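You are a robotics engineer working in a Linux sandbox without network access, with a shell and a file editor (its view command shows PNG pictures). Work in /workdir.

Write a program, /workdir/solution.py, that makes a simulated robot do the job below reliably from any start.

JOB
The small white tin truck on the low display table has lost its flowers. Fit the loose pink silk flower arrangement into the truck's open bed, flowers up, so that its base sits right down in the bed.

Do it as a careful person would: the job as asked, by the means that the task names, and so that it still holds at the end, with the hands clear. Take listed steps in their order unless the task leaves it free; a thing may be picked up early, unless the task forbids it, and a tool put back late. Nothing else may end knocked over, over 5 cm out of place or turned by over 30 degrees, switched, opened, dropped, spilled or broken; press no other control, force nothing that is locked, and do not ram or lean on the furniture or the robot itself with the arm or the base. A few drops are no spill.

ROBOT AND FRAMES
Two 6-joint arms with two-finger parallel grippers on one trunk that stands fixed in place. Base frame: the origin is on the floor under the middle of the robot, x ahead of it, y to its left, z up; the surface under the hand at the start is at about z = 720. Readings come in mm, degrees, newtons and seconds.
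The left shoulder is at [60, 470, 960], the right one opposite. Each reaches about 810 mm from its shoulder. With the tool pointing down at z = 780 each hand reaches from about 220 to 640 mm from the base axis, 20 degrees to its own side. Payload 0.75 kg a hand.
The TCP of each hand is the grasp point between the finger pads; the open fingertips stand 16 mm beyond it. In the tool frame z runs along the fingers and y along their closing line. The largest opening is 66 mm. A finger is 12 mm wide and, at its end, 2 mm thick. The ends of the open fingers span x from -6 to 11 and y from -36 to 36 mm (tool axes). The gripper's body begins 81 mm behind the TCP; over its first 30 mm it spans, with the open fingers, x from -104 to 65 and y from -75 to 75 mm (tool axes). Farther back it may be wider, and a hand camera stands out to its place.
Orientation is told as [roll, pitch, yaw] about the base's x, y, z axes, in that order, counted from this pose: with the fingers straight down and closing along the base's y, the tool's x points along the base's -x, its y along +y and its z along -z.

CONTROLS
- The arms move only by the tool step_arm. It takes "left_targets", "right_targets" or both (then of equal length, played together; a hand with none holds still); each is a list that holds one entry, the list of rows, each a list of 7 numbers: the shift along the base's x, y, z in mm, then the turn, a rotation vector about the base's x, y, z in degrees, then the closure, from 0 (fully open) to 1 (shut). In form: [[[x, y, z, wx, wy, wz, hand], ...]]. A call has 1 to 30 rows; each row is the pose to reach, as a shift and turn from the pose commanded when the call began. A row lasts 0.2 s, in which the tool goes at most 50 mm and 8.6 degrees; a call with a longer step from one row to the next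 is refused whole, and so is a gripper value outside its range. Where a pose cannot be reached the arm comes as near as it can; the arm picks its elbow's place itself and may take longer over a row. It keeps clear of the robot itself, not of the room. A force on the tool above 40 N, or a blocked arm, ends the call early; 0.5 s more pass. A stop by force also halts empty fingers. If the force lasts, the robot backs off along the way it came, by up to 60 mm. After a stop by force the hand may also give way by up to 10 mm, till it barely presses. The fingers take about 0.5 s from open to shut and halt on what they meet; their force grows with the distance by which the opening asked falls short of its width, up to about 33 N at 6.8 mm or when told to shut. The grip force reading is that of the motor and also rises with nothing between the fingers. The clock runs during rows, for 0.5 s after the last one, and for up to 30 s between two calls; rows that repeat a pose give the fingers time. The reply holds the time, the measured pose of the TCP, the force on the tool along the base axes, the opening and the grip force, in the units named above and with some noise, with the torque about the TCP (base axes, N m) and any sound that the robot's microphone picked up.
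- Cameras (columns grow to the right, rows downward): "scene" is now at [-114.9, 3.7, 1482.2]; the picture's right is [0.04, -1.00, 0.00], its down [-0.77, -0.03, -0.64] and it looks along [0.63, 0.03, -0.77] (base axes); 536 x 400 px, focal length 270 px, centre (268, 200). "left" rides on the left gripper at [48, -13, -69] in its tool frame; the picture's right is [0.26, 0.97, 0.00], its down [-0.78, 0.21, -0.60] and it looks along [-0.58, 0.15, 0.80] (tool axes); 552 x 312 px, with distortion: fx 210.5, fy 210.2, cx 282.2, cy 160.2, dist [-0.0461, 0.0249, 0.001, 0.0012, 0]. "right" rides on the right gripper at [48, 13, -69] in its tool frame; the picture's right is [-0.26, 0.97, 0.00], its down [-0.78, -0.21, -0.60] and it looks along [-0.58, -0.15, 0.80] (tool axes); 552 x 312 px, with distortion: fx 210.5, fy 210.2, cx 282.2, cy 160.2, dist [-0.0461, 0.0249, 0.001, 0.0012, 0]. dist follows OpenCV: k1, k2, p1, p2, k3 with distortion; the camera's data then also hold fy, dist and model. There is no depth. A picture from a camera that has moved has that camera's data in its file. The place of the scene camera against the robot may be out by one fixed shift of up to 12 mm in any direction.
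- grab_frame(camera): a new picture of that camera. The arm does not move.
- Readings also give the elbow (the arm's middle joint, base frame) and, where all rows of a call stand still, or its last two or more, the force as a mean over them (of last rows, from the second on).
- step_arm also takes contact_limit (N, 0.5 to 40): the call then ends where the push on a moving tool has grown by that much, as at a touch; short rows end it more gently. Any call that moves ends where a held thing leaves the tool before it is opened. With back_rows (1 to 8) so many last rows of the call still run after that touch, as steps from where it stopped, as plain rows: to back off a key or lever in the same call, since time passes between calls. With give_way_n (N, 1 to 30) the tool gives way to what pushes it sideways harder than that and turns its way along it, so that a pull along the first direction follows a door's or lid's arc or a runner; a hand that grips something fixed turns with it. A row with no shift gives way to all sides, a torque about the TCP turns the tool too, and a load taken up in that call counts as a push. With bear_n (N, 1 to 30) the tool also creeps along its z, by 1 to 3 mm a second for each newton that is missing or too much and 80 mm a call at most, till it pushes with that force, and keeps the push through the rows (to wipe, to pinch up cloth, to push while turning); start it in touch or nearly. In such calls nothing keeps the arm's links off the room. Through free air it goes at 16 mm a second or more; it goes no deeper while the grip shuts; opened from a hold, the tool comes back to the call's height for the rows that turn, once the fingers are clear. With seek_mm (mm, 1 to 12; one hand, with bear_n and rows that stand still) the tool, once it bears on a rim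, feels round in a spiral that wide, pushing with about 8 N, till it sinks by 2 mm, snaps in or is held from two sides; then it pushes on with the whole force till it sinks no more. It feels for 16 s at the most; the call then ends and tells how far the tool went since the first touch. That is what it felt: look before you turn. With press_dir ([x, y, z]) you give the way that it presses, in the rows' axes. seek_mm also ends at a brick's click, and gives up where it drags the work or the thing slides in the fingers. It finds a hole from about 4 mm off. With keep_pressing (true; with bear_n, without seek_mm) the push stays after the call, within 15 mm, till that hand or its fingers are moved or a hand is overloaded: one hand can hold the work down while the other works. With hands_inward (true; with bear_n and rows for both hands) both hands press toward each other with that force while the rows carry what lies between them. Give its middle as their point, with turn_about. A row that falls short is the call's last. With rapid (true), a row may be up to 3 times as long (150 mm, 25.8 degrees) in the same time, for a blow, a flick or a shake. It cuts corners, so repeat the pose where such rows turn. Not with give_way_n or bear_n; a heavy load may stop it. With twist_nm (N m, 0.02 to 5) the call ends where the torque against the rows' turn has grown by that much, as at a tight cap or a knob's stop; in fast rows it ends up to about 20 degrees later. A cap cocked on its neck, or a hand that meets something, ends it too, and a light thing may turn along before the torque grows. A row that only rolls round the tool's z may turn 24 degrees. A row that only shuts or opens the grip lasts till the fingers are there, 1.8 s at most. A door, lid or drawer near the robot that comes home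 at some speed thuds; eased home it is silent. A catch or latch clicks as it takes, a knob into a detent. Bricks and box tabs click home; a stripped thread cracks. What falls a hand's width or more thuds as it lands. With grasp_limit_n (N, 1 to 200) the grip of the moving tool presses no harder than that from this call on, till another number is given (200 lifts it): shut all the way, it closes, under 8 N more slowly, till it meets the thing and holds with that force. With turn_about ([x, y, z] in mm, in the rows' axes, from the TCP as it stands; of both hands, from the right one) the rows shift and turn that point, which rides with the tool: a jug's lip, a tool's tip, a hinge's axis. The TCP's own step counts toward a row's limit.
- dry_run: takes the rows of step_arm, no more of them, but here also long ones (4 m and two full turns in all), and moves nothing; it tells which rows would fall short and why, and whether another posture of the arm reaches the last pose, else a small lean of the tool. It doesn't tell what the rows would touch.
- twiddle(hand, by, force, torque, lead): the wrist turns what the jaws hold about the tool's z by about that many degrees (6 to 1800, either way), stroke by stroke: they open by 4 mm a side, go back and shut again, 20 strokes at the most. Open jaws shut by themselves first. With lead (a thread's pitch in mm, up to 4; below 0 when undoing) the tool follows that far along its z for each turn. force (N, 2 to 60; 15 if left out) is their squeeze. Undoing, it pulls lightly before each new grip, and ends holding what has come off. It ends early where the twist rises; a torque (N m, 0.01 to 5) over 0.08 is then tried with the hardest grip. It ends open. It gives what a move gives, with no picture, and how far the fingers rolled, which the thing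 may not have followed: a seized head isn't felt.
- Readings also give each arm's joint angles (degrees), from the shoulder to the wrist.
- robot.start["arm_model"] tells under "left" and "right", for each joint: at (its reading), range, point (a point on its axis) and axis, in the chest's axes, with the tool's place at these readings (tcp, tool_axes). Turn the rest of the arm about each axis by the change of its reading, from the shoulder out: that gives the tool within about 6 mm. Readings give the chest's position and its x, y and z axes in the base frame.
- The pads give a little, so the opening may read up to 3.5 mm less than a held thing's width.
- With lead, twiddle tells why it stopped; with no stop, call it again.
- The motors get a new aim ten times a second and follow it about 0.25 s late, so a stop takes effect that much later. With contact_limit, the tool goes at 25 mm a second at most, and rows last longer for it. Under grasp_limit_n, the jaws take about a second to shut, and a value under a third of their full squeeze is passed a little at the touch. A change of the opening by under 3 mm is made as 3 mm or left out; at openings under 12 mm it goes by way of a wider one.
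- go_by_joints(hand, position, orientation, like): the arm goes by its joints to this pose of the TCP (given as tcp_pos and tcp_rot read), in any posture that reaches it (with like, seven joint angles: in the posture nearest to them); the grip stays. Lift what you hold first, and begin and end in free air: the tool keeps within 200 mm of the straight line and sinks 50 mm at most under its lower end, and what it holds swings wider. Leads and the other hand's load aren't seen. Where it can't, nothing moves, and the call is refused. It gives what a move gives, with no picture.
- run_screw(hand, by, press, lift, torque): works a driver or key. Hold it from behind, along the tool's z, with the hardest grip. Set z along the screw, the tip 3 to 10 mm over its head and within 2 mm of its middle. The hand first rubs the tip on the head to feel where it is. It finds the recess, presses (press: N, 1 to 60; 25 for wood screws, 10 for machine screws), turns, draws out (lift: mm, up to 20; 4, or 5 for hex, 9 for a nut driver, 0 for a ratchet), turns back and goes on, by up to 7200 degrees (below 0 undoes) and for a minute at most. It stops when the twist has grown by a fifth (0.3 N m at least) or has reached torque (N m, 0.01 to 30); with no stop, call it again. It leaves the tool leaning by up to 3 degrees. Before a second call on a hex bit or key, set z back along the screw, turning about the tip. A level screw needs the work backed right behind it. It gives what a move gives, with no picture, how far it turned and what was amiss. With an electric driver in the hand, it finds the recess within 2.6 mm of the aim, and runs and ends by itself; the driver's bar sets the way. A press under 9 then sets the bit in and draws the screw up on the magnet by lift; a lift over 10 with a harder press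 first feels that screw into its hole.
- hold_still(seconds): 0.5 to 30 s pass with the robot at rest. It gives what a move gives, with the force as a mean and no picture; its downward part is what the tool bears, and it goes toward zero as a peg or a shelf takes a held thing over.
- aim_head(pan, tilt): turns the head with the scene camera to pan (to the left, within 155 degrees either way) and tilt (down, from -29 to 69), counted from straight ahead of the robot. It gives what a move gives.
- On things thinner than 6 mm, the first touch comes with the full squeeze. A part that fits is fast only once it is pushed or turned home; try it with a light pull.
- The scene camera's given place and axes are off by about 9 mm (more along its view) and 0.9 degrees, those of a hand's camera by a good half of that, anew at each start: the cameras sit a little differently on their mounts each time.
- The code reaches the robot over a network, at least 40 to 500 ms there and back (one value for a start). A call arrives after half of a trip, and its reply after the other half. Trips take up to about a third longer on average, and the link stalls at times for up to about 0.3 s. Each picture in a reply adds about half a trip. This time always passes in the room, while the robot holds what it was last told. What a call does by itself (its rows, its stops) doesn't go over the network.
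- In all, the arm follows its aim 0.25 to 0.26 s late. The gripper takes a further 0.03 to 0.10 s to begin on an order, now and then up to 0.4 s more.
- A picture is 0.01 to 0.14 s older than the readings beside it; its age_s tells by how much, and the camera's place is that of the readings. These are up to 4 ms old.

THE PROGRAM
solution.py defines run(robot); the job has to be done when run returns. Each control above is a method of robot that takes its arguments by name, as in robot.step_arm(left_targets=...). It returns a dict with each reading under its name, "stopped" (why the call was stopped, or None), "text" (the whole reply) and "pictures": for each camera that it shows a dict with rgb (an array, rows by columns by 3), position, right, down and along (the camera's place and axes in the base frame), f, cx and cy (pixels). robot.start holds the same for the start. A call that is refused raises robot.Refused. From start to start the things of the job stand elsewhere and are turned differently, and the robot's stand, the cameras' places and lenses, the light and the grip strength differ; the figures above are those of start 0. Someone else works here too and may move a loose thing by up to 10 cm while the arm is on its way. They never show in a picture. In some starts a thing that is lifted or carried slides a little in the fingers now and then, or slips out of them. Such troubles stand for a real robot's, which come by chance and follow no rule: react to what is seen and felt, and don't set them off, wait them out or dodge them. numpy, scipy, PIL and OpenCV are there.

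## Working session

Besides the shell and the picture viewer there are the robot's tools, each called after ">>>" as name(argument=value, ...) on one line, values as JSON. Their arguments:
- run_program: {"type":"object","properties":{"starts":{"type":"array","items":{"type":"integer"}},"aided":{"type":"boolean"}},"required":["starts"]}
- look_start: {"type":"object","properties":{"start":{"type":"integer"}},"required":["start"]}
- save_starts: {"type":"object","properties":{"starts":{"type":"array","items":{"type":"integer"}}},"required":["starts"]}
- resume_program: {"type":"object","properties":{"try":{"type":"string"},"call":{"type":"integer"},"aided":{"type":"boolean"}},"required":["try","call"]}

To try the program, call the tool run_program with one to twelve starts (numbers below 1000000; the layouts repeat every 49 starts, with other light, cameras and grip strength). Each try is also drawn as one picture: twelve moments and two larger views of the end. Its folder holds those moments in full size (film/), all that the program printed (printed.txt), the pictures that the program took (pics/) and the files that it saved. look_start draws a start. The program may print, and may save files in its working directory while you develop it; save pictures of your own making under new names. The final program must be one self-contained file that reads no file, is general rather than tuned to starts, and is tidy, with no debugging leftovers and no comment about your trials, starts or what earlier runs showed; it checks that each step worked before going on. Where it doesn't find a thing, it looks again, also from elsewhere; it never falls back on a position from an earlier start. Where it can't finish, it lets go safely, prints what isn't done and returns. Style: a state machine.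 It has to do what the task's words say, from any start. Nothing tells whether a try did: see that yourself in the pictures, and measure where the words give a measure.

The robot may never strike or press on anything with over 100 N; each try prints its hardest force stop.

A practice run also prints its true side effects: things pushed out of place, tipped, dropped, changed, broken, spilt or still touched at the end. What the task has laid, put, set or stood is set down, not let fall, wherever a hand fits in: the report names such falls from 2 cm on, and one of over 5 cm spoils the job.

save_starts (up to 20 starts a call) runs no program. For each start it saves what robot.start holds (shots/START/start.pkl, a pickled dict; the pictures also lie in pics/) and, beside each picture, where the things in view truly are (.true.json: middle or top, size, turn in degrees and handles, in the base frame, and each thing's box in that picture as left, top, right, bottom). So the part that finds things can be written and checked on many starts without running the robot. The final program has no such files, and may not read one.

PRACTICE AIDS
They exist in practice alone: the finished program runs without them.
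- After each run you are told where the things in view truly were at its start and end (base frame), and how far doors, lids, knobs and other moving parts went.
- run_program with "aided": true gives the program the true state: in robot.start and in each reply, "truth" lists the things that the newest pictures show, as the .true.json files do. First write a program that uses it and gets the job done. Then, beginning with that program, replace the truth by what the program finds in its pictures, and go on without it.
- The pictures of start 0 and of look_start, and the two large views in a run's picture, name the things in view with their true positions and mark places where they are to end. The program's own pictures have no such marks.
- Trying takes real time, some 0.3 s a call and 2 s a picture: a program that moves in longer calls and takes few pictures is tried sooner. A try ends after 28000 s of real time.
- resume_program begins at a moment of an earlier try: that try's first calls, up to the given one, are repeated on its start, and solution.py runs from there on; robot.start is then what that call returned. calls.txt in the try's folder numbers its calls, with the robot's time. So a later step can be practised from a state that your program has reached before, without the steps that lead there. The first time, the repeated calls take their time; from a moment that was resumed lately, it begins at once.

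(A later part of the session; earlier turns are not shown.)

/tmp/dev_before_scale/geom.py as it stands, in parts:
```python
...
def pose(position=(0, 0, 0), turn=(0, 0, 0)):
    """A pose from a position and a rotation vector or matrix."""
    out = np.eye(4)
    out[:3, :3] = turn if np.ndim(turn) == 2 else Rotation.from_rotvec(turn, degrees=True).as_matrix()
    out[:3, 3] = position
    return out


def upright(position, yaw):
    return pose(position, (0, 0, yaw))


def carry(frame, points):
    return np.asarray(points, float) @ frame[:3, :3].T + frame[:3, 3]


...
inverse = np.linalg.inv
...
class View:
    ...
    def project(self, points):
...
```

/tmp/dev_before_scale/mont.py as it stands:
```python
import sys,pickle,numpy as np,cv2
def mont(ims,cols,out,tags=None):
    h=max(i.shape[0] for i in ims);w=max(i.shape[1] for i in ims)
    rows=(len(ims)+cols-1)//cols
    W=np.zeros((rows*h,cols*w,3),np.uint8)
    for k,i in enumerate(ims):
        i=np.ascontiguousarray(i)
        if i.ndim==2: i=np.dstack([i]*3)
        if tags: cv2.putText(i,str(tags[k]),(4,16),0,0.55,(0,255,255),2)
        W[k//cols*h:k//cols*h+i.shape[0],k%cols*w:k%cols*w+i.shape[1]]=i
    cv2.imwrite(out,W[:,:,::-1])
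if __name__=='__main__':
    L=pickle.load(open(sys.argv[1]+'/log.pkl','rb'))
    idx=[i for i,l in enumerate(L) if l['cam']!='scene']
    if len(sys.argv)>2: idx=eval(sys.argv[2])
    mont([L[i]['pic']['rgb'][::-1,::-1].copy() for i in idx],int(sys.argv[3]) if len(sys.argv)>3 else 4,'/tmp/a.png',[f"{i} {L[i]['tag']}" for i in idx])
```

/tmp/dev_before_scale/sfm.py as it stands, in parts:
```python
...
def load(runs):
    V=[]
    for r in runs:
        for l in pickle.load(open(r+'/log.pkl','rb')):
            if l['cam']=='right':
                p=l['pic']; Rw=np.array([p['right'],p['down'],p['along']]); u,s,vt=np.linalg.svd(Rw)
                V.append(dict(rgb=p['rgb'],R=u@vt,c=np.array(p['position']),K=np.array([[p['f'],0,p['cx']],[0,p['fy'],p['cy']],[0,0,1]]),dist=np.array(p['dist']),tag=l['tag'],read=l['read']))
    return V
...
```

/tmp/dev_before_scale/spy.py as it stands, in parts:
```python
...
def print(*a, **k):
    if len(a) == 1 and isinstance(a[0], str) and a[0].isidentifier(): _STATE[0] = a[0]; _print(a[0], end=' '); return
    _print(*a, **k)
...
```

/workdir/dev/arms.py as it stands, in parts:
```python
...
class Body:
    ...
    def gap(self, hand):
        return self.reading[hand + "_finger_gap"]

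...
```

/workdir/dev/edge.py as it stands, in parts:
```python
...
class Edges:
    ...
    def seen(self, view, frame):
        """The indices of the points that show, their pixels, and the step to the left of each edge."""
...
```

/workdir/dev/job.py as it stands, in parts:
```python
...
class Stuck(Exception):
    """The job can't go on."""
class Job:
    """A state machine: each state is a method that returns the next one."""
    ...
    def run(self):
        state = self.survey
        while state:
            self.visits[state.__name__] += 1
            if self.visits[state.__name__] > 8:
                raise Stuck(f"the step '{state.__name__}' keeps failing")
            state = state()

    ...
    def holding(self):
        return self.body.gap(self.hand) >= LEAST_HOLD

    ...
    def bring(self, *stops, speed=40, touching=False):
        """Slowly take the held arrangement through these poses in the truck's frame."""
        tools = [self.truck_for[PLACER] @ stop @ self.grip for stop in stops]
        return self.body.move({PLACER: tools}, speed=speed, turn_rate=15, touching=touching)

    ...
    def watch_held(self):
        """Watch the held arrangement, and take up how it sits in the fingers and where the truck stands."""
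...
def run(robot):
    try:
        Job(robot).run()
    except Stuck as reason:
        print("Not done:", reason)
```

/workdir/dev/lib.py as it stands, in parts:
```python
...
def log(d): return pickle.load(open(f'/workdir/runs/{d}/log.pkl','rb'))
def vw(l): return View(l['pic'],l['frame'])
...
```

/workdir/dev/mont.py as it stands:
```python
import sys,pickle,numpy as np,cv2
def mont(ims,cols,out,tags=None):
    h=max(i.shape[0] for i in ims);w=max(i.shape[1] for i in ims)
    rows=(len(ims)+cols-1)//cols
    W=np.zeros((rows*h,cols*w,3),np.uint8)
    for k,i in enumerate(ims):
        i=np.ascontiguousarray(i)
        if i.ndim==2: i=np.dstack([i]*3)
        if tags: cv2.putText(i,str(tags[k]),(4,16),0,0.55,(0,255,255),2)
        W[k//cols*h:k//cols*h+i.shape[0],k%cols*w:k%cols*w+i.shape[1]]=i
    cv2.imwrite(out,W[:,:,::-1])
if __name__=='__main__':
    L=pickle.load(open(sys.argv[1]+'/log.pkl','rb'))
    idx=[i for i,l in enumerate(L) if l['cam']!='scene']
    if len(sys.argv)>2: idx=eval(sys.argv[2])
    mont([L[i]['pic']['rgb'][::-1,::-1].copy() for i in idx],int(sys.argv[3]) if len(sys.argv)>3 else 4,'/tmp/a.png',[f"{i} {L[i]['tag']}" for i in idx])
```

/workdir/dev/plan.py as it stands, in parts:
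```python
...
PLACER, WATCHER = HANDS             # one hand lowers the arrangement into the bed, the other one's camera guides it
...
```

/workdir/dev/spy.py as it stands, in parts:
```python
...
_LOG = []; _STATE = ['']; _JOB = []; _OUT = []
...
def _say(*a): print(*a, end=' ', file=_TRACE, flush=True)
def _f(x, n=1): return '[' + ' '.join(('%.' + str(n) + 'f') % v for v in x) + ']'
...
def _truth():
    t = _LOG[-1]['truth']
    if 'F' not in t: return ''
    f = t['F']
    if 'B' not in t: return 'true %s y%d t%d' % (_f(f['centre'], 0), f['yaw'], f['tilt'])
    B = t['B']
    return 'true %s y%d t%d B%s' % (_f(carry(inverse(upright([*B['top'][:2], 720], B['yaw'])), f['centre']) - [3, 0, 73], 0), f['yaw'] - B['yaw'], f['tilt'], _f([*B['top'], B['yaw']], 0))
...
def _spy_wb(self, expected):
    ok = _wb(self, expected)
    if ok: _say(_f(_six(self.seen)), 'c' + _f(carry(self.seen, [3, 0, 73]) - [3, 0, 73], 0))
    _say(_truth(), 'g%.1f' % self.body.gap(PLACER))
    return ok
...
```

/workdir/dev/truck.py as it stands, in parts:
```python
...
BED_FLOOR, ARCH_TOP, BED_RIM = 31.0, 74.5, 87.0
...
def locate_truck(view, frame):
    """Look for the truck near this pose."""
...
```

View /tmp/a.png

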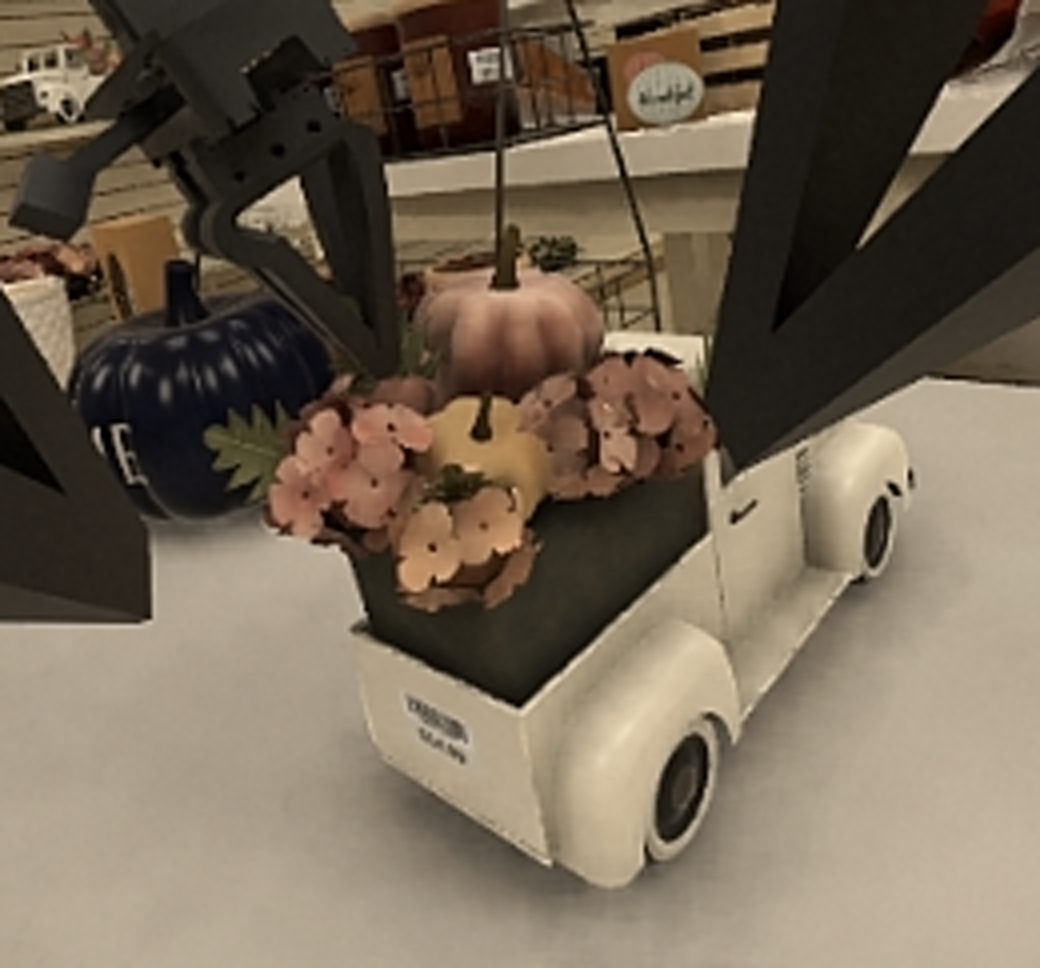

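View /workdir/runs/026_start16/film.png

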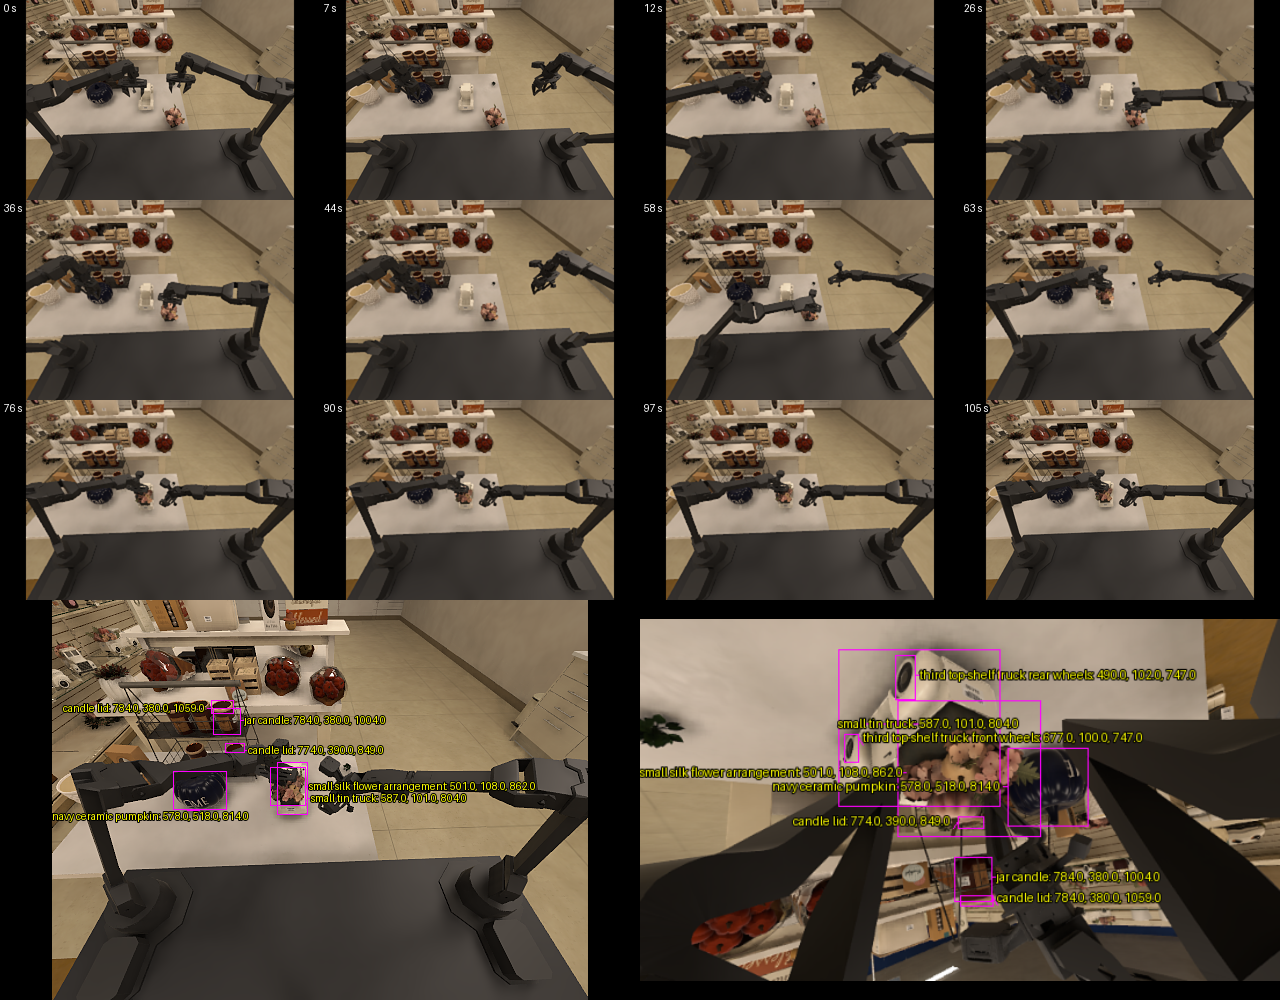

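```bash
cd /workdir/dev; cat > e15.py <<'E'

def pass_arches(self):
    for y, z, r in ((-1.5, 74.5, -5.5), (0.5, 74.5, -5.5), (2.5, 74.5, -5.5), (4, 74.5, -5.5), (2.0, 70, -5), (1.0, 64, -3), (0, 55, -1), (0, 45, 0), (0, 35, 0), (0, 29, 0)):
        _say('\n   ', y, z, r)
        self.bring(pose([1, y, z], (r, 0, 0)), speed=12, touching=True)
        if not self.holding() or not self.watch_held() or self.seen[2, 3] > z + 7: break
    return self.release
Job.pass_arches = pass_arches
E
cat geom.py flow.py edge.py block.py truck.py fing.py arms.py plan.py job.py e15.py spy.py > ../solution.py
cat > tr.sh <<'E'
#!/bin/sh
# usage: tr.sh regex run...
re=$1; shift
for d in "$@"; do echo "== $d"; grep -E "$re" /workdir/runs/$d/trace.txt | sed -E 's/ 751 / /; s/#[0-9]+r //; s/ c\[[^]]*\]//' | cut -c1-190; done
E
chmod +x tr.sh
```

```text
(no output)
```

>>> run_program(starts=[16,27,9], aided=true)

```text
start 16: the program ran to its end; ended at 104 s after 60 calls; force stops 0; side effects: none; picture: runs/027_start16/film.png
truly, at the start (base frame, mm): small silk flower arrangement middle [315.0, -116.0, 793.0], turned 20.0 degrees; third top-shelf truck bed top [467.0, 100.0, 751.0], turned 0.0 degrees; third top-shelf truck rear wheels middle [458.0, 100.0, 747.0], turned to 0.0 degrees (shut 0.0, open 360.0); small tin truck middle [555.0, 100.0, 804.0], turned 0.0 degrees; third top-shelf truck front wheels middle [645.0, 100.0, 747.0], turned to 0.0 degrees (shut 0.0, open 360.0)
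truly, at the end (base frame, mm): small silk flower arrangement middle [509.0, 92.0, 861.0], turned 1.0 degrees; navy ceramic pumpkin middle [578.0, 518.0, 814.0], turned -93.0 degrees
truly, parts that move: third top-shelf truck rear wheels turns from 0 (shut) to 360 (open) degrees: 0 at the start, 0 to 76.9 on the way, 76.9 at the end; third top-shelf truck front wheels turns from 0 (shut) to 360 (open) degrees: 0 at the start, 0 to 76.9 on the way, 76.9 at the end
{'survey': 1, 'sight_truck': 1, 'look': 3, 'choose': 4, 'approach': 3, 'grasp': 2, 'stage': 1, 'lift_over_bed': 1, 'align': 4, 'enter': 1, 'pass_arches': 1, 'release': 1}

start 27: the program ran to its end; ended at 131 s after 57 calls; force stops 0; side effects: none; picture: runs/027_start27/film.png
truly, at the start (base frame, mm): small silk flower arrangement middle [329.0, -121.0, 793.0], turned 15.0 degrees; third top-shelf truck bed top [467.0, 100.0, 751.0], turned 0.0 degrees; third top-shelf truck rear wheels middle [458.0, 100.0, 747.0], turned to 0.0 degrees (shut 0.0, open 360.0); small tin truck middle [555.0, 100.0, 804.0], turned 0.0 degrees
truly, at the end (base frame, mm): small silk flower arrangement middle [488.0, 116.0, 860.0], turned -3.0 degrees; navy ceramic pumpkin middle [578.0, 518.0, 814.0], turned -93.0 degrees; third top-shelf truck rear wheels middle [483.0, 108.0, 747.0], turned to 51.3 degrees (shut 0.0, open 360.0)
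truly, parts that move: third top-shelf truck rear wheels turns from 0 (shut) to 360 (open) degrees: 0 at the start, 0 to 51.3 on the way, 51.3 at the end; third top-shelf truck front wheels turns from 0 (shut) to 360 (open) degrees: 0 at the start, 0 to 57 on the way, 57 at the end
{'survey': 1, 'sight_truck': 1, 'look': 3, 'choose': 3, 'approach': 2, 'grasp': 2, 'stage': 1, 'lift_over_bed': 1, 'align': 2, 'enter': 1, 'pass_arches': 1, 'release': 1}

start 9: the program ran to its end; ended at 128 s after 64 calls; force stops 0; side effects: none; picture: runs/027_start9/film.png
truly, at the start (base frame, mm): small silk flower arrangement middle [459.0, -149.0, 793.0], turned 21.0 degrees; third top-shelf truck bed top [517.0, 50.0, 751.0], turned 0.0 degrees; third top-shelf truck rear wheels middle [508.0, 50.0, 747.0], turned to 0.0 degrees (shut 0.0, open 360.0); small tin truck middle [605.0, 50.0, 804.0], turned 0.0 degrees; third top-shelf truck front wheels middle [695.0, 50.0, 747.0], turned to 0.0 degrees (shut 0.0, open 360.0); navy ceramic pumpkin middle [628.0, 468.0, 814.0], turned -93.0 degrees
truly, at the end (base frame, mm): small silk flower arrangement middle [535.0, 39.0, 859.0], turned -1.0 degrees; navy ceramic pumpkin middle [628.0, 468.0, 814.0], turned -93.0 degrees
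truly, parts that move: third top-shelf truck rear wheels turns from 0 (shut) to 360 (open) degrees: 0 at the start, 0 to 39.5 on the way, 39.5 at the end; third top-shelf truck front wheels turns from 0 (shut) to 360 (open) degrees: 0 at the start, 0 to 40 on the way, 40 at the end
{'survey': 1, 'sight_truck': 1, 'look': 3, 'choose': 3, 'approach': 3, 'grasp': 3, 'stage': 1, 'lift_over_bed': 1, 'align': 2, 'enter': 1, 'pass_arches': 1, 'release': 1}
```

```bash
cd /workdir/runs; ../dev/tr.sh "^(enter|pass|lower|rel|  )" 027_*
```

```text
== 027_start16
enter@75 e[-0.4 2.1 0.1] fz6 T103 H10.0 [-1.1 -1.3 79.8 -6.1 -0.6 0.8] true [-2 7 79] y0 t6 B[470 100 0] g8.3 
pass_arches@79 
    -1.5 74.5 -5.5 e[0.8 1.5 2.2] fz-1 T98 H9.2 [-0.3 -2.8 77.2 -7.5 -1.6 1.0] true [-2 7 77] y1 t7 B[476 100 0] g8.3 
    0.5 74.5 -5.5 e[0.2 -0.1 2.4] fz-1 T104 H9.1 [-0.7 -0.7 78.3 -6.1 -1.6 0.8] true [-2 7 78] y1 t6 B[481 100 0] g8.3 
    2.5 74.5 -5.5 e[0.5 -0.3 2.8] fz-1 T101 H10.9 [-1.8 -0.7 78.6 -6.5 -1.3 -0.0] true [-3 9 78] y0 t6 B[487 100 0] g8.3 
    4 74.5 -5.5 e[-0.7 -1.7 3.3] fz0 T88 H10.6 [-1.8 0.2 79.2 -6.4 -1.2 0.0] true [-2 9 78] y0 t7 B[491 100 0] g8.3 
    2.0 70 -5 e[1.2 -1.0 7.0] fz6 T91 H8.3 [-3.0 -0.8 79.2 -5.1 -1.9 -0.2] true [-3 8 77] y0 t6 B[500 100 0] g8.3 
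release@94 g8.3> T79 H4.7 true [3 -8 68] y1 t8 B[503 100 0] g66.1 
== 027_start27
enter@88 e[-0.9 1.6 0.3] fz6 T117 H9.8 [-1.0 -0.0 79.0 -5.3 -0.0 -0.1] true [-1 6 78] y0 t5 B[468 100 0] g8.3 
pass_arches@92 
    -1.5 74.5 -5.5 e[1.8 0.9 4.3] fz5 T112 H8.1 [1.0 -2.4 79.6 -6.1 -0.7 -0.0] true [1 5 78] y0 t6 B[471 100 0] g8.3 
    0.5 74.5 -5.5 e[0.2 -0.3 3.0] fz-4 T113 H9.1 [-0.0 -1.6 78.7 -5.9 -0.4 -0.4] true [1 7 77] y-1 t6 B[472 100 0] g8.3 
    2.5 74.5 -5.5 e[-0.0 -2.6 3.9] fz1 T111 H10.1 [-0.3 -1.9 78.6 -6.2 -0.4 -0.6] true [0 7 77] y-1 t6 B[475 100 0] g8.3 
    4 74.5 -5.5 e[0.4 -0.4 3.3] fz3 T117 H10.6 [-0.9 -2.5 78.5 -5.8 -0.9 0.7] true [-1 6 77] y1 t6 B[479 105 -2] g8.3 
    2.0 70 -5 e[-0.8 -1.2 2.7] fz1 T104 H8.9 [-2.7 -2.1 73.8 -4.9 -0.6 0.1] true [-3 5 72] y0 t5 B[483 107 -2] g8.3 
    1.0 64 -3 e[2.6 -0.1 6.6] fz1 T103 H7.9 [-2.3 -2.4 71.4 -4.3 -1.1 0.3] true [-2 4 70] y0 t5 B[491 108 -2] g8.3 
release@118 g8.3> T108 H4.6 true [-7 8 67] y-1 t10 B[492 108 -2] g66.1 
== 027_start9
enter@93 e[-1.0 1.6 2.5] fz6 T123 H8.9 [-0.8 -0.8 81.5 -5.5 0.2 0.0] true [1 7 81] y0 t5 B[517 50 0] g7.6 
pass_arches@97 
    -1.5 74.5 -5.5 e[-0.6 2.6 2.6] fz5 T114 H9.6 [1.6 -0.2 78.2 -6.4 -2.2 -0.3] true [-1 8 78] y-1 t6 B[521 50 0] g7.6 
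    0.5 74.5 -5.5 e[-1.2 0.8 5.7] fz-2 T116 H9.2 [0.5 -0.0 80.6 -6.0 -0.4 0.2] true [1 8 80] y0 t6 B[521 50 0] g7.6 
    2.5 74.5 -5.5 e[0.4 -1.2 6.2] fz2 T122 H11.2 [2.1 0.6 80.8 -5.9 -0.8 0.1] true [2 8 80] y0 t6 B[522 50 0] g7.6 
    4 74.5 -5.5 e[-2.5 -0.7 0.3] fz8 T121 H9.2 [1.1 -0.4 80.2 -6.8 -5.1 0.2] true [-5 10 79] y0 t9 B[531 50 0] g7.6 
    2.0 70 -5 e[-0.7 0.4 8.4] fz-2 T117 H9.2 [0.4 -0.9 79.0 -6.3 -2.1 0.4] true [0 9 78] y0 t6 B[534 51 0] g7.6 
release@116 g7.6> T84 H9.0 [0.3 3.2 68.0 11.2 -3.9 0.2] true [-4 -12 66] y-1 t12 B[536 51 0] g65.7 
```

```bash
cd /workdir; python3 - <<'E'
import sys; sys.path.insert(0,'dev')
from lib import *
from mont import mont
ims=[]
for d in ('025_start11','025_start12'):
  L=log(d)
  for l in L:
    if l['tag']!='top': continue
    v=vw(l); T,s=locate_truck(v,l['job']['truck_for']['left'])
    eye=carry(inverse(T),v.eye); print(d,round(s),eye.round())
    if d.endswith('12'): continue
    X,Y=np.meshgrid(np.arange(-70,70,.33),np.arange(55,-55,-.33))
    px=v.project(carry(T,np.dstack([X,Y,X*0+74.5]))).astype(np.float32)
    im=cv2.remap(v.rgb,px[...,0],px[...,1],cv2.INTER_CUBIC); im=((im-60)*255/170).clip(0,255).astype(np.uint8)
    for y in (-39.5,-36.25,-33,33,36.25,39.5):
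        r=int((55-y)/.33); im[r,::12]=(255,0,0)
    ims.append(im)
mont(ims[:9],3,'/tmp/a.png')
E
```

```text
025_start11 24 [-36.  38. 260.]
025_start11 23 [-32.  32. 265.]
025_start11 28 [-18.  17. 259.]
025_start11 30 [-28. -10. 258.]
025_start11 39 [-33. -26. 246.]
025_start11 24 [-49. -21. 210.]
025_start11 39 [-50.  -1. 214.]
025_start11 30 [-47.  19. 218.]
025_start11 29 [-38.  37. 219.]
025_start11 29 [-52.  49. 217.]
025_start12 20 [-34.  60. 226.]
025_start12 26 [-22.  37. 248.]
025_start12 19 [-23.  24. 248.]
025_start12 25 [ -9.  10. 249.]
025_start12 42 [-27. -22. 241.]
025_start12 41 [-46. -21. 206.]
025_start12 45 [-46.   2. 205.]
025_start12 34 [-46.  22. 208.]
025_start12 38 [-42.  39. 215.]
025_start12 29 [-35.  55. 212.]
```

View /tmp/a.png

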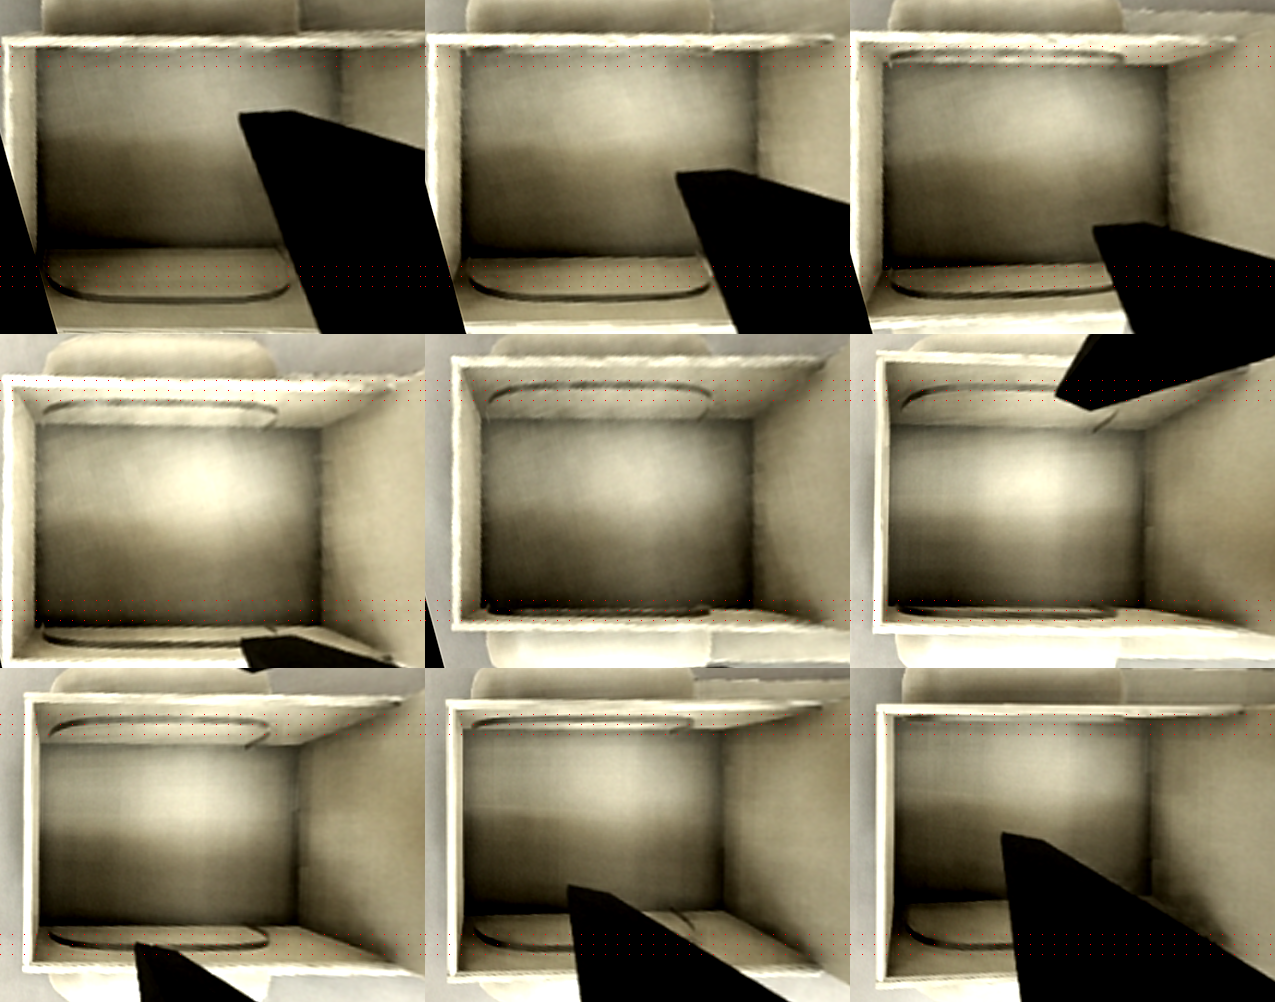

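```bash
cd /workdir; python3 - <<'E'
import sys; sys.path.insert(0,'dev')
from lib import *
L=log('027_start27'); print(L[-2]['truth'])
import json
print(json.load(open('start0/pics/000_scene.json')).keys())
E
cat shots/0/pics/*scene.true.json | head -c 1500
```

```text
{'F': {'name': 'small silk flower arrangement', 'centre': [492.0, 112.0, 863.0], 'size': [183.0, 140.0, 146.0], 'yaw': -2.0, 'tilt': 5, 'foot_top_z': [782.0, 943.0]}, 'B': {'name': 'third top-shelf truck bed', 'top': [491.0, 108.0, 751.0], 'size': [113.0, 79.0], 'yaw': -2.0}, 'T': {'name': 'small tin truck', 'centre': [579.0, 104.0, 804.0], 'size': [296.0, 127.0, 122.0], 'yaw': -2.0, 'tilt': 0, 'foot_top_z': [743.0, 866.0]}}
dict_keys(['position', 'right', 'down', 'along', 'f', 'cx', 'cy', 'age_s'])
{"time_s": 0.0, "things": [{"name": "small silk flower arrangement", "centre": [328.0, -152.0, 793.0], "size": [183.0, 140.0, 146.0], "yaw": -180.0, "tilt": 0, "foot_top_z": [720.0, 866.0], "box": [302, 205, 351, 261]}, {"name": "third top-shelf truck bed", "top": [467.0, 50.0, 751.0], "size": [113.0, 79.0], "yaw": 0.0}, {"name": "third top-shelf truck rear wheels", "centre": [458.0, 50.0, 747.0], "moves": "turns", "axis": [0.0, 1.0, 0.0], "pivot": [458.0, 50.0, 747.0], "now": 0.0, "shut_open": [0.0, 360.0]}, {"name": "small tin truck", "centre": [555.0, 50.0, 804.0], "size": [296.0, 127.0, 122.0], "yaw": 0.0, "tilt": 0, "foot_top_z": [743.0, 866.0], "box": [241, 160, 280, 220]}]}
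```

View /workdir/start0/pics/000_scene.png

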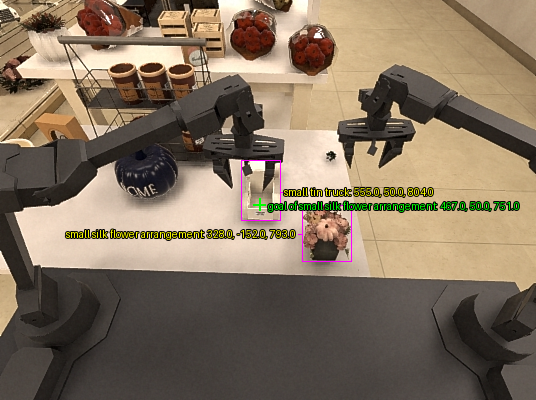

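```bash
cd /workdir/dev; cat > e16.py <<'E'

HOVER = pose([1.0, -0.5, BED_RIM + 8])
def enter(self):
    for x, y, z, r in ((0, 0, 81, 0), (0, -3, 81, 0), (0, -6, 81, 0), (0, -9, 81, 0), (0, 0, 81, 0), (0, 3, 81, 0), (0, 6, 81, 0), (0, 9, 81, 0), 
                       (0, 3, 81, 5), (0, 4, 75, 5), (0, 0, 74.5, 5), (0, -3, 74.5, 5), (0, -6, 74.5, 5), (0, -2, 68, 4), (0, -1, 62, 2), (0, 0, 52, 0)):
        _say('\n   ', y, z, r)
        self.bring(pose([x, y, z], (r, 0, 0)), speed=12, touching=True)
        if not self.holding() or not self.watch_held() or self.seen[2, 3] > z + 7: break
    return self.release
Job.enter = enter
E
python3 - <<'E'
s=open('/workdir/dev/spy.py').read()
s=s.replace("""    _say(_truth(), 'g%.1f' % self.body.gap(PLACER))""","""    t = _LOG[-1]['truth']
    if ok and 'F' in t and 'B' in t:
        B = t['B']; c = carry(inverse(upright([*B['top'][:2], 720], B['yaw'])), t['F']['centre'])
        _say('true', _f(c - self.seen[:3, :3] @ [2.9, -.2, 73]), 'B' + _f([*B['top'][:2], B['yaw']], 0), 'g%.1f' % self.body.gap(PLACER))
    else: _say(_truth(), 'g%.1f' % self.body.gap(PLACER))""")
open('/workdir/dev/spy.py','w').write(s)
E
cat geom.py flow.py edge.py block.py truck.py fing.py arms.py plan.py job.py e16.py spy.py > ../solution.py
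```

```text
(no output)
```

>>> run_program(starts=[16,27,9], aided=true)

```text
start 16: the program ran to its end; ended at 112 s after 76 calls; force stops 0; side effects: none; picture: runs/028_start16/film.png
truly, at the start (base frame, mm): small silk flower arrangement middle [315.0, -116.0, 793.0], turned 20.0 degrees; third top-shelf truck bed top [467.0, 100.0, 751.0], turned 0.0 degrees; third top-shelf truck rear wheels middle [458.0, 100.0, 747.0], turned to 0.0 degrees (shut 0.0, open 360.0); small tin truck middle [555.0, 100.0, 804.0], turned 0.0 degrees; third top-shelf truck front wheels middle [645.0, 100.0, 747.0], turned to 0.0 degrees (shut 0.0, open 360.0)
truly, at the end (base frame, mm): small silk flower arrangement middle [506.0, 108.0, 860.0], turned -9.0 degrees; third top-shelf truck bed top [511.0, 120.0, 751.0], turned -8.0 degrees; navy ceramic pumpkin middle [578.0, 518.0, 814.0], turned -93.0 degrees
truly, parts that move: third top-shelf truck rear wheels turns from 0 (shut) to 360 (open) degrees: 0 at the start, -9.9 to 94.7 on the way, 94.6 at the end; third top-shelf truck front wheels turns from 0 (shut) to 360 (open) degrees: 0 at the start, -2 to 107.8 on the way, 107.7 at the end
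{'survey': 1, 'sight_truck': 1, 'look': 3, 'choose': 3, 'approach': 2, 'grasp': 2, 'stage': 1, 'lift_over_bed': 1, 'align': 3, 'enter': 1, 'release': 1}

start 27: the program ran to its end; ended at 149 s after 75 calls; force stops 0; side effects: none; picture: runs/028_start27/film.png
truly, at the start (base frame, mm): small silk flower arrangement middle [329.0, -121.0, 793.0], turned 15.0 degrees; third top-shelf truck bed top [467.0, 100.0, 751.0], turned 0.0 degrees; third top-shelf truck rear wheels middle [458.0, 100.0, 747.0], turned to 0.0 degrees (shut 0.0, open 360.0); small tin truck middle [555.0, 100.0, 804.0], turned 0.0 degrees
truly, at the end (base frame, mm): small silk flower arrangement middle [482.0, 94.0, 861.0], turned -1.0 degrees; navy ceramic pumpkin middle [578.0, 518.0, 814.0], turned -93.0 degrees; third top-shelf truck rear wheels middle [472.0, 103.0, 747.0], turned to 27.9 degrees (shut 0.0, open 360.0)
truly, parts that move: third top-shelf truck rear wheels turns from 0 (shut) to 360 (open) degrees: 0 at the start, 0 to 27.9 on the way, 27.9 at the end; third top-shelf truck front wheels turns from 0 (shut) to 360 (open) degrees: 0 at the start, 0 to 36.8 on the way, 36.8 at the end
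{'survey': 1, 'sight_truck': 1, 'look': 3, 'choose': 3, 'approach': 2, 'grasp': 2, 'stage': 1, 'lift_over_bed': 1, 'align': 3, 'enter': 1, 'release': 1}

start 9: the program ran to its end; ended at 133 s after 79 calls; force stops 0; side effects: none; picture: runs/028_start9/film.png
truly, at the start (base frame, mm): small silk flower arrangement middle [459.0, -149.0, 793.0], turned 21.0 degrees; third top-shelf truck bed top [517.0, 50.0, 751.0], turned 0.0 degrees; third top-shelf truck rear wheels middle [508.0, 50.0, 747.0], turned to 0.0 degrees (shut 0.0, open 360.0); small tin truck middle [605.0, 50.0, 804.0], turned 0.0 degrees; third top-shelf truck front wheels middle [695.0, 50.0, 747.0], turned to 0.0 degrees (shut 0.0, open 360.0); navy ceramic pumpkin middle [628.0, 468.0, 814.0], turned -93.0 degrees
truly, at the end (base frame, mm): small silk flower arrangement middle [529.0, 56.0, 860.0], turned -1.0 degrees; navy ceramic pumpkin middle [628.0, 468.0, 814.0], turned -93.0 degrees
truly, parts that move: third top-shelf truck rear wheels turns from 0 (shut) to 360 (open) degrees: 0 at the start, -1.1 to 32.9 on the way, 30.9 at the end; third top-shelf truck front wheels turns from 0 (shut) to 360 (open) degrees: 0 at the start, 0 to 42.7 on the way, 40.9 at the end
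{'survey': 1, 'sight_truck': 1, 'look': 3, 'choose': 3, 'approach': 2, 'grasp': 2, 'stage': 1, 'lift_over_bed': 1, 'align': 6, 'enter': 1, 'release': 1}
```

```bash
cd /workdir/runs; ../dev/tr.sh "^(enter|pass|lower|rel|  )" 028_* | sed -E 's/T[0-9]+ H[0-9.]+ //'
```

```text
== 028_start16
enter@65 
    0 81 0 e[-0.9 1.6 -2.3] fz6 [-3.5 -0.5 79.6 -0.1 0.5 0.3] true [-2.5 1.1 78.0] B[468 100 0] g8.3 
    -3 81 0 e[-0.4 1.9 -0.5] fz-2 [0.8 -0.2 79.2 -0.3 -0.0 -0.1] true [2.1 -0.2 78.0] B[467 100 0] g8.3 
    -6 81 0 e[0.9 2.4 -0.6] fz-2 [1.0 -2.3 80.3 0.2 0.0 0.3] true [2.1 -2.5 80.0] B[467 100 0] g8.3 
    -9 81 0 e[1.8 3.6 -1.1] fz-5 [0.9 -2.3 80.4 0.3 0.1 0.4] true [2.0 -2.5 80.0] B[467 98 0] g8.3 
    0 81 0 e[-0.6 1.0 -1.9] fz-1 [-1.1 0.9 79.1 0.5 0.4 0.2] true [-0.3 2.8 77.0] B[467 98 1] g8.3 
    3 81 0 e[-0.5 -0.3 -1.3] fz-1 [-1.0 1.3 79.5 -0.6 0.3 0.3] true [-0.3 2.4 78.0] B[467 99 0] g8.3 
    6 81 0 e[-1.6 0.5 -0.4] fz-3 [-0.3 1.8 78.6 -0.9 0.3 0.3] true [-0.4 2.1 79.0] B[466 102 -1] g8.3 
    9 81 0 e[-1.2 0.9 -0.8] fz-4 [0.0 -0.1 80.7 -0.5 0.2 2.0] true [0.8 -0.3 80.0] B[464 111 -3] g8.3 
    3 81 5 e[-0.1 1.3 -1.3] fz-3 [0.4 2.6 81.8 5.9 0.1 0.1] true [1.3 3.0 80.4] B[464 113 -4] g8.3 
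    4 75 5 e[-0.8 0.8 -0.4] fz-2 [-0.6 3.2 72.6 4.2 0.3 0.3] true [-0.1 2.8 72.2] B[463 114 -4] g8.3 
    0 74.5 5 e[-0.8 2.3 -0.9] fz-4 [-0.3 1.3 73.2 4.4 0.0 -0.5] true [-0.5 -0.0 73.2] B[463 114 -4] g8.3 
    -3 74.5 5 e[-0.2 3.0 -1.0] fz-3 [-0.4 1.8 74.5 6.1 0.0 0.3] true [-0.4 0.0 74.4] B[463 114 -4] g8.3 
    -6 74.5 5 e[0.8 0.1 0.1] fz2 [-0.3 0.5 74.3 4.9 -0.1 -1.0] true [-0.5 -0.4 74.3] B[464 108 -2] g8.3 
    -2 68 4 e[-0.5 1.2 -0.3] fz5 [-0.7 1.2 70.3 5.3 -3.1 -0.6] true [-0.7 0.9 70.3] B[470 108 -2] g8.3 
    -1 62 2 e[0.6 -2.4 5.9] fz12 [1.0 4.3 67.5 3.5 -5.1 0.1] true [-0.3 0.5 71.2] B[481 107 -2] g8.8 
    0 52 0 e[4.9 -1.0 13.6] fz8 [-2.1 0.2 72.7 3.4 -4.6 0.1] true [-0.9 1.4 72.1] B[495 107 -2] g9.4 
release@103 g9.4> [-0.6 4.1 70.9 12.1 -5.8 0.6] true [1.1 2.9 68.7] B[511 120 -8] g66.1 
== 028_start27
enter@86 
    0 81 0 e[-0.6 0.4 -1.7] fz5 [-1.9 0.8 78.7 0.2 0.4 0.3] true [-0.4 1.5 77.0] B[467 100 0] g8.3 
    -3 81 0 e[2.0 -1.8 -0.7] fz-3 [0.9 -2.4 80.4 0.4 -0.3 0.4] true [1.4 -2.4 79.0] B[470 100 0] g8.3 
    -6 81 0 e[0.8 0.7 -0.9] fz-4 [1.1 -1.9 80.1 0.6 -0.1 0.1] true [2.2 -2.2 79.0] B[469 98 1] g8.3 
    -9 81 0 e[1.6 1.8 -1.0] fz-3 [0.5 -1.8 79.4 0.3 0.2 -0.5] true [1.8 -1.6 79.0] B[470 94 2] g8.3 
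    0 81 0 e[0.3 -1.7 -3.0] fz-3 [0.0 -0.1 77.9 0.4 0.1 0.1] true [1.0 -0.4 77.0] B[470 94 2] g8.3 
    3 81 0 e[0.0 -0.9 -2.3] fz-1 [-0.6 1.3 78.6 -0.1 0.2 -0.0] true [1.0 1.9 78.0] B[470 94 2] g8.3 
    6 81 0 e[-0.5 -0.9 -1.4] fz-1 [-0.1 1.7 79.8 -0.4 0.3 0.2] true [0.7 1.6 79.0] B[469 96 1] g8.3 
    9 81 0 e[0.5 -1.0 -0.9] fz-5 [0.1 0.0 80.4 -0.7 0.0 1.2] true [1.0 1.3 79.0] B[469 102 -1] g8.3 
    3 81 5 e[-0.2 -0.3 -0.9] fz-4 [1.5 1.4 80.9 5.0 -0.4 0.0] true [1.8 1.6 80.3] B[470 103 -1] g8.3 
    4 75 5 e[-0.6 -0.1 -3.0] fz6 [-0.3 2.1 71.1 4.6 0.2 0.1] true [-0.1 2.1 71.3] B[469 105 -1] g8.3 
    0 74.5 5 e[-0.6 1.9 -1.4] fz-2 [-1.4 -0.1 74.3 5.2 0.1 0.1] true [0.2 0.9 73.3] B[469 105 -2] g8.3 
    -3 74.5 5 e[-0.8 0.6 -0.5] fz-3 [-1.3 -0.8 73.6 5.1 0.2 0.0] true [-1.0 -0.3 72.3] B[470 105 -1] g8.3 
    -6 74.5 5 e[1.2 2.6 -0.9] fz-3 [-0.7 -0.2 73.8 5.7 -0.1 -0.3] true [0.3 0.5 72.4] B[471 103 -1] g8.3 
    -2 68 4 e[0.4 1.6 3.8] fz2 [-0.7 0.7 71.8 4.1 -0.7 -0.1] true [0.0 0.5 71.2] B[474 103 -1] g8.3 
    -1 62 2 e[1.7 0.2 9.4] fz4 [-0.8 0.4 73.5 3.1 -2.1 -0.2] true [-0.2 1.1 72.1] B[481 103 -1] g8.5 
release@136 g8.5> true [-2 -9 68] y0 t9 B[481 103 -1] g66.1 
== 028_start9
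enter@83 
    0 81 0 e[-0.5 0.4 1.8] fz5 [-1.9 -0.9 81.4 -1.1 0.3 0.4] true [-0.3 -0.2 81.0] B[517 50 0] g7.6 
    -3 81 0 e[-0.1 0.3 2.8] fz-4 [-0.6 -2.2 84.6 0.4 -0.1 -0.0] true [0.2 -2.3 83.0] B[518 50 0] g7.6 
    -6 81 0 e[-0.1 0.6 3.2] fz-2 [-0.6 -2.3 83.9 -0.2 -0.1 -0.2] true [1.2 -2.2 83.0] B[519 47 1] g7.6 
    -9 81 0 e[0.8 2.1 2.7] fz-4 [-0.1 -1.9 84.4 0.1 -0.2 -1.2] true [1.4 -0.8 83.0] B[520 42 2] g7.6 
    0 81 0 e[-0.4 -1.5 3.9] fz-1 [0.4 -1.5 85.3 0.2 -0.2 -0.3] true [2.4 -0.7 84.0] B[520 42 2] g7.6 
    3 81 0 e[-1.2 -0.9 -0.3] fz-0 [-2.1 0.1 81.2 -0.4 -0.0 0.1] true [0.2 2.5 79.0] B[520 42 2] g7.6 
    6 81 0 e[-2.1 -1.7 0.5] fz-3 [-1.2 0.9 80.4 -0.8 0.2 0.3] true [0.9 2.0 79.0] B[519 44 2] g7.6 
    9 81 0 e[-2.3 -0.8 -0.0] fz-1 [-1.7 -0.1 81.4 -0.5 0.3 0.7] true [0.7 1.6 80.0] B[518 50 0] g7.6 
    3 81 5 e[-2.0 -1.0 3.0] fz-4 [-0.6 0.2 84.1 3.9 0.1 -0.1] true [0.9 1.2 83.2] B[517 51 0] g7.6 
    4 75 5 e[-3.4 -1.0 0.8] fz5 [-2.5 1.5 77.4 5.8 -0.5 0.1] true [-0.2 2.5 75.4] B[517 52 -1] g7.6 
    0 74.5 5 e[-0.2 -0.2 1.3] fz0 [-0.7 -0.3 74.7 4.2 0.0 -0.2] true [1.2 -0.4 73.2] B[518 52 -1] g7.6 
    -3 74.5 5 e[-0.7 1.3 3.1] fz-4 [-0.5 -0.9 78.0 5.2 -0.2 0.2] true [0.5 -1.1 76.3] B[519 52 -1] g7.6 
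    -6 74.5 5 e[-1.1 0.8 3.4] fz-2 [-1.7 -2.4 78.0 5.1 0.2 0.3] true [-0.2 -1.3 76.3] B[518 49 0] g7.6 
    -2 68 4 e[-0.0 2.0 3.6] fz2 [-2.3 -3.1 77.1 3.3 -5.9 0.1] true [-1.3 -0.6 75.2] B[533 49 0] g7.6 
release@123 g7.6> true [-6 7 67] y-1 t9 B[532 49 0] g65.3 
```

```bash
cd /workdir/dev; cat > e16.py <<'E'

HOVER = pose([1.0, -0.5, BED_RIM + 8])
def enter(self):
    def go(y, z, r, yaw=0, x=0, sp=10):
        _say('\n   ', y, z, r, yaw)
        self.bring(pose([x, y, z], (r, 0, yaw)), speed=sp, touching=True)
        if not self.holding() or not self.watch_held(): raise Stuck('lost')
        return self.seen[2, 3]
    go(0, 82, 0)
    for s, r in ((1, 4), (-1, 4), (1, 3), (-1, 3)):
        go(-4 * s, 82, -r * s)
        z = go(-4 * s, 75, -r * s)
        if z > 76: z = go(-4 * s, 73.5, -r * s)
        if z > 76.5: continue
        go(3 * s, 75, -r * s)
        z = go(6 * s, 67, -r * s * .8, sp=5)
        if z < 69:
            for z in (58, 48, 38, 29):
                if go(0, z, 0) > z + 7: break
            break
    return self.release
Job.enter = enter
E
cat geom.py flow.py edge.py block.py truck.py fing.py arms.py plan.py job.py e16.py spy.py > ../solution.py
```

```text
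(no output)
```

>>> run_program(starts=[16,27], aided=true)

```text
start 16: the program ran to its end; ended at 136 s after 74 calls; force stops 0; side effects: none; picture: runs/029_start16/film.png
truly, at the start (base frame, mm): small silk flower arrangement middle [315.0, -116.0, 793.0], turned 20.0 degrees; third top-shelf truck bed top [467.0, 100.0, 751.0], turned 0.0 degrees; third top-shelf truck rear wheels middle [458.0, 100.0, 747.0], turned to 0.0 degrees (shut 0.0, open 360.0); small tin truck middle [555.0, 100.0, 804.0], turned 0.0 degrees; third top-shelf truck front wheels middle [645.0, 100.0, 747.0], turned to 0.0 degrees (shut 0.0, open 360.0)
truly, at the end (base frame, mm): small silk flower arrangement middle [506.0, 120.0, 860.0], turned -5.0 degrees; third top-shelf truck bed top [509.0, 113.0, 751.0], turned -5.0 degrees; navy ceramic pumpkin middle [578.0, 518.0, 814.0], turned -93.0 degrees
truly, parts that move: third top-shelf truck rear wheels turns from 0 (shut) to 360 (open) degrees: 0 at the start, 0 to 87.1 on the way, 87 at the end; third top-shelf truck front wheels turns from 0 (shut) to 360 (open) degrees: 0 at the start, 0 to 95.1 on the way, 95 at the end
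{'survey': 1, 'sight_truck': 1, 'look': 3, 'choose': 3, 'approach': 2, 'grasp': 2, 'stage': 1, 'lift_over_bed': 1, 'align': 3, 'enter': 1, 'release': 1}

start 27: the program ran to its end; ended at 201 s after 88 calls; force stops 0; side effects: none; picture: runs/029_start27/film.png
truly, at the start (base frame, mm): small silk flower arrangement middle [329.0, -121.0, 793.0], turned 15.0 degrees; third top-shelf truck bed top [467.0, 100.0, 751.0], turned 0.0 degrees; third top-shelf truck rear wheels middle [458.0, 100.0, 747.0], turned to 0.0 degrees (shut 0.0, open 360.0); small tin truck middle [555.0, 100.0, 804.0], turned 0.0 degrees
truly, at the end (base frame, mm): small silk flower arrangement middle [505.0, 109.0, 860.0], turned -7.0 degrees; third top-shelf truck bed top [506.0, 119.0, 751.0], turned -7.0 degrees; navy ceramic pumpkin middle [578.0, 518.0, 814.0], turned -93.0 degrees; third top-shelf truck rear wheels middle [497.0, 120.0, 747.0], turned to 78.3 degrees (shut 0.0, open 360.0)
truly, parts that move: third top-shelf truck rear wheels turns from 0 (shut) to 360 (open) degrees: 0 at the start, 0 to 78.3 on the way, 78.3 at the end; third top-shelf truck front wheels turns from 0 (shut) to 360 (open) degrees: 0 at the start, 0 to 92.6 on the way, 92.6 at the end
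{'survey': 1, 'sight_truck': 1, 'look': 3, 'choose': 3, 'approach': 3, 'grasp': 3, 'stage': 1, 'lift_over_bed': 1, 'align': 2, 'enter': 1, 'release': 1}
```

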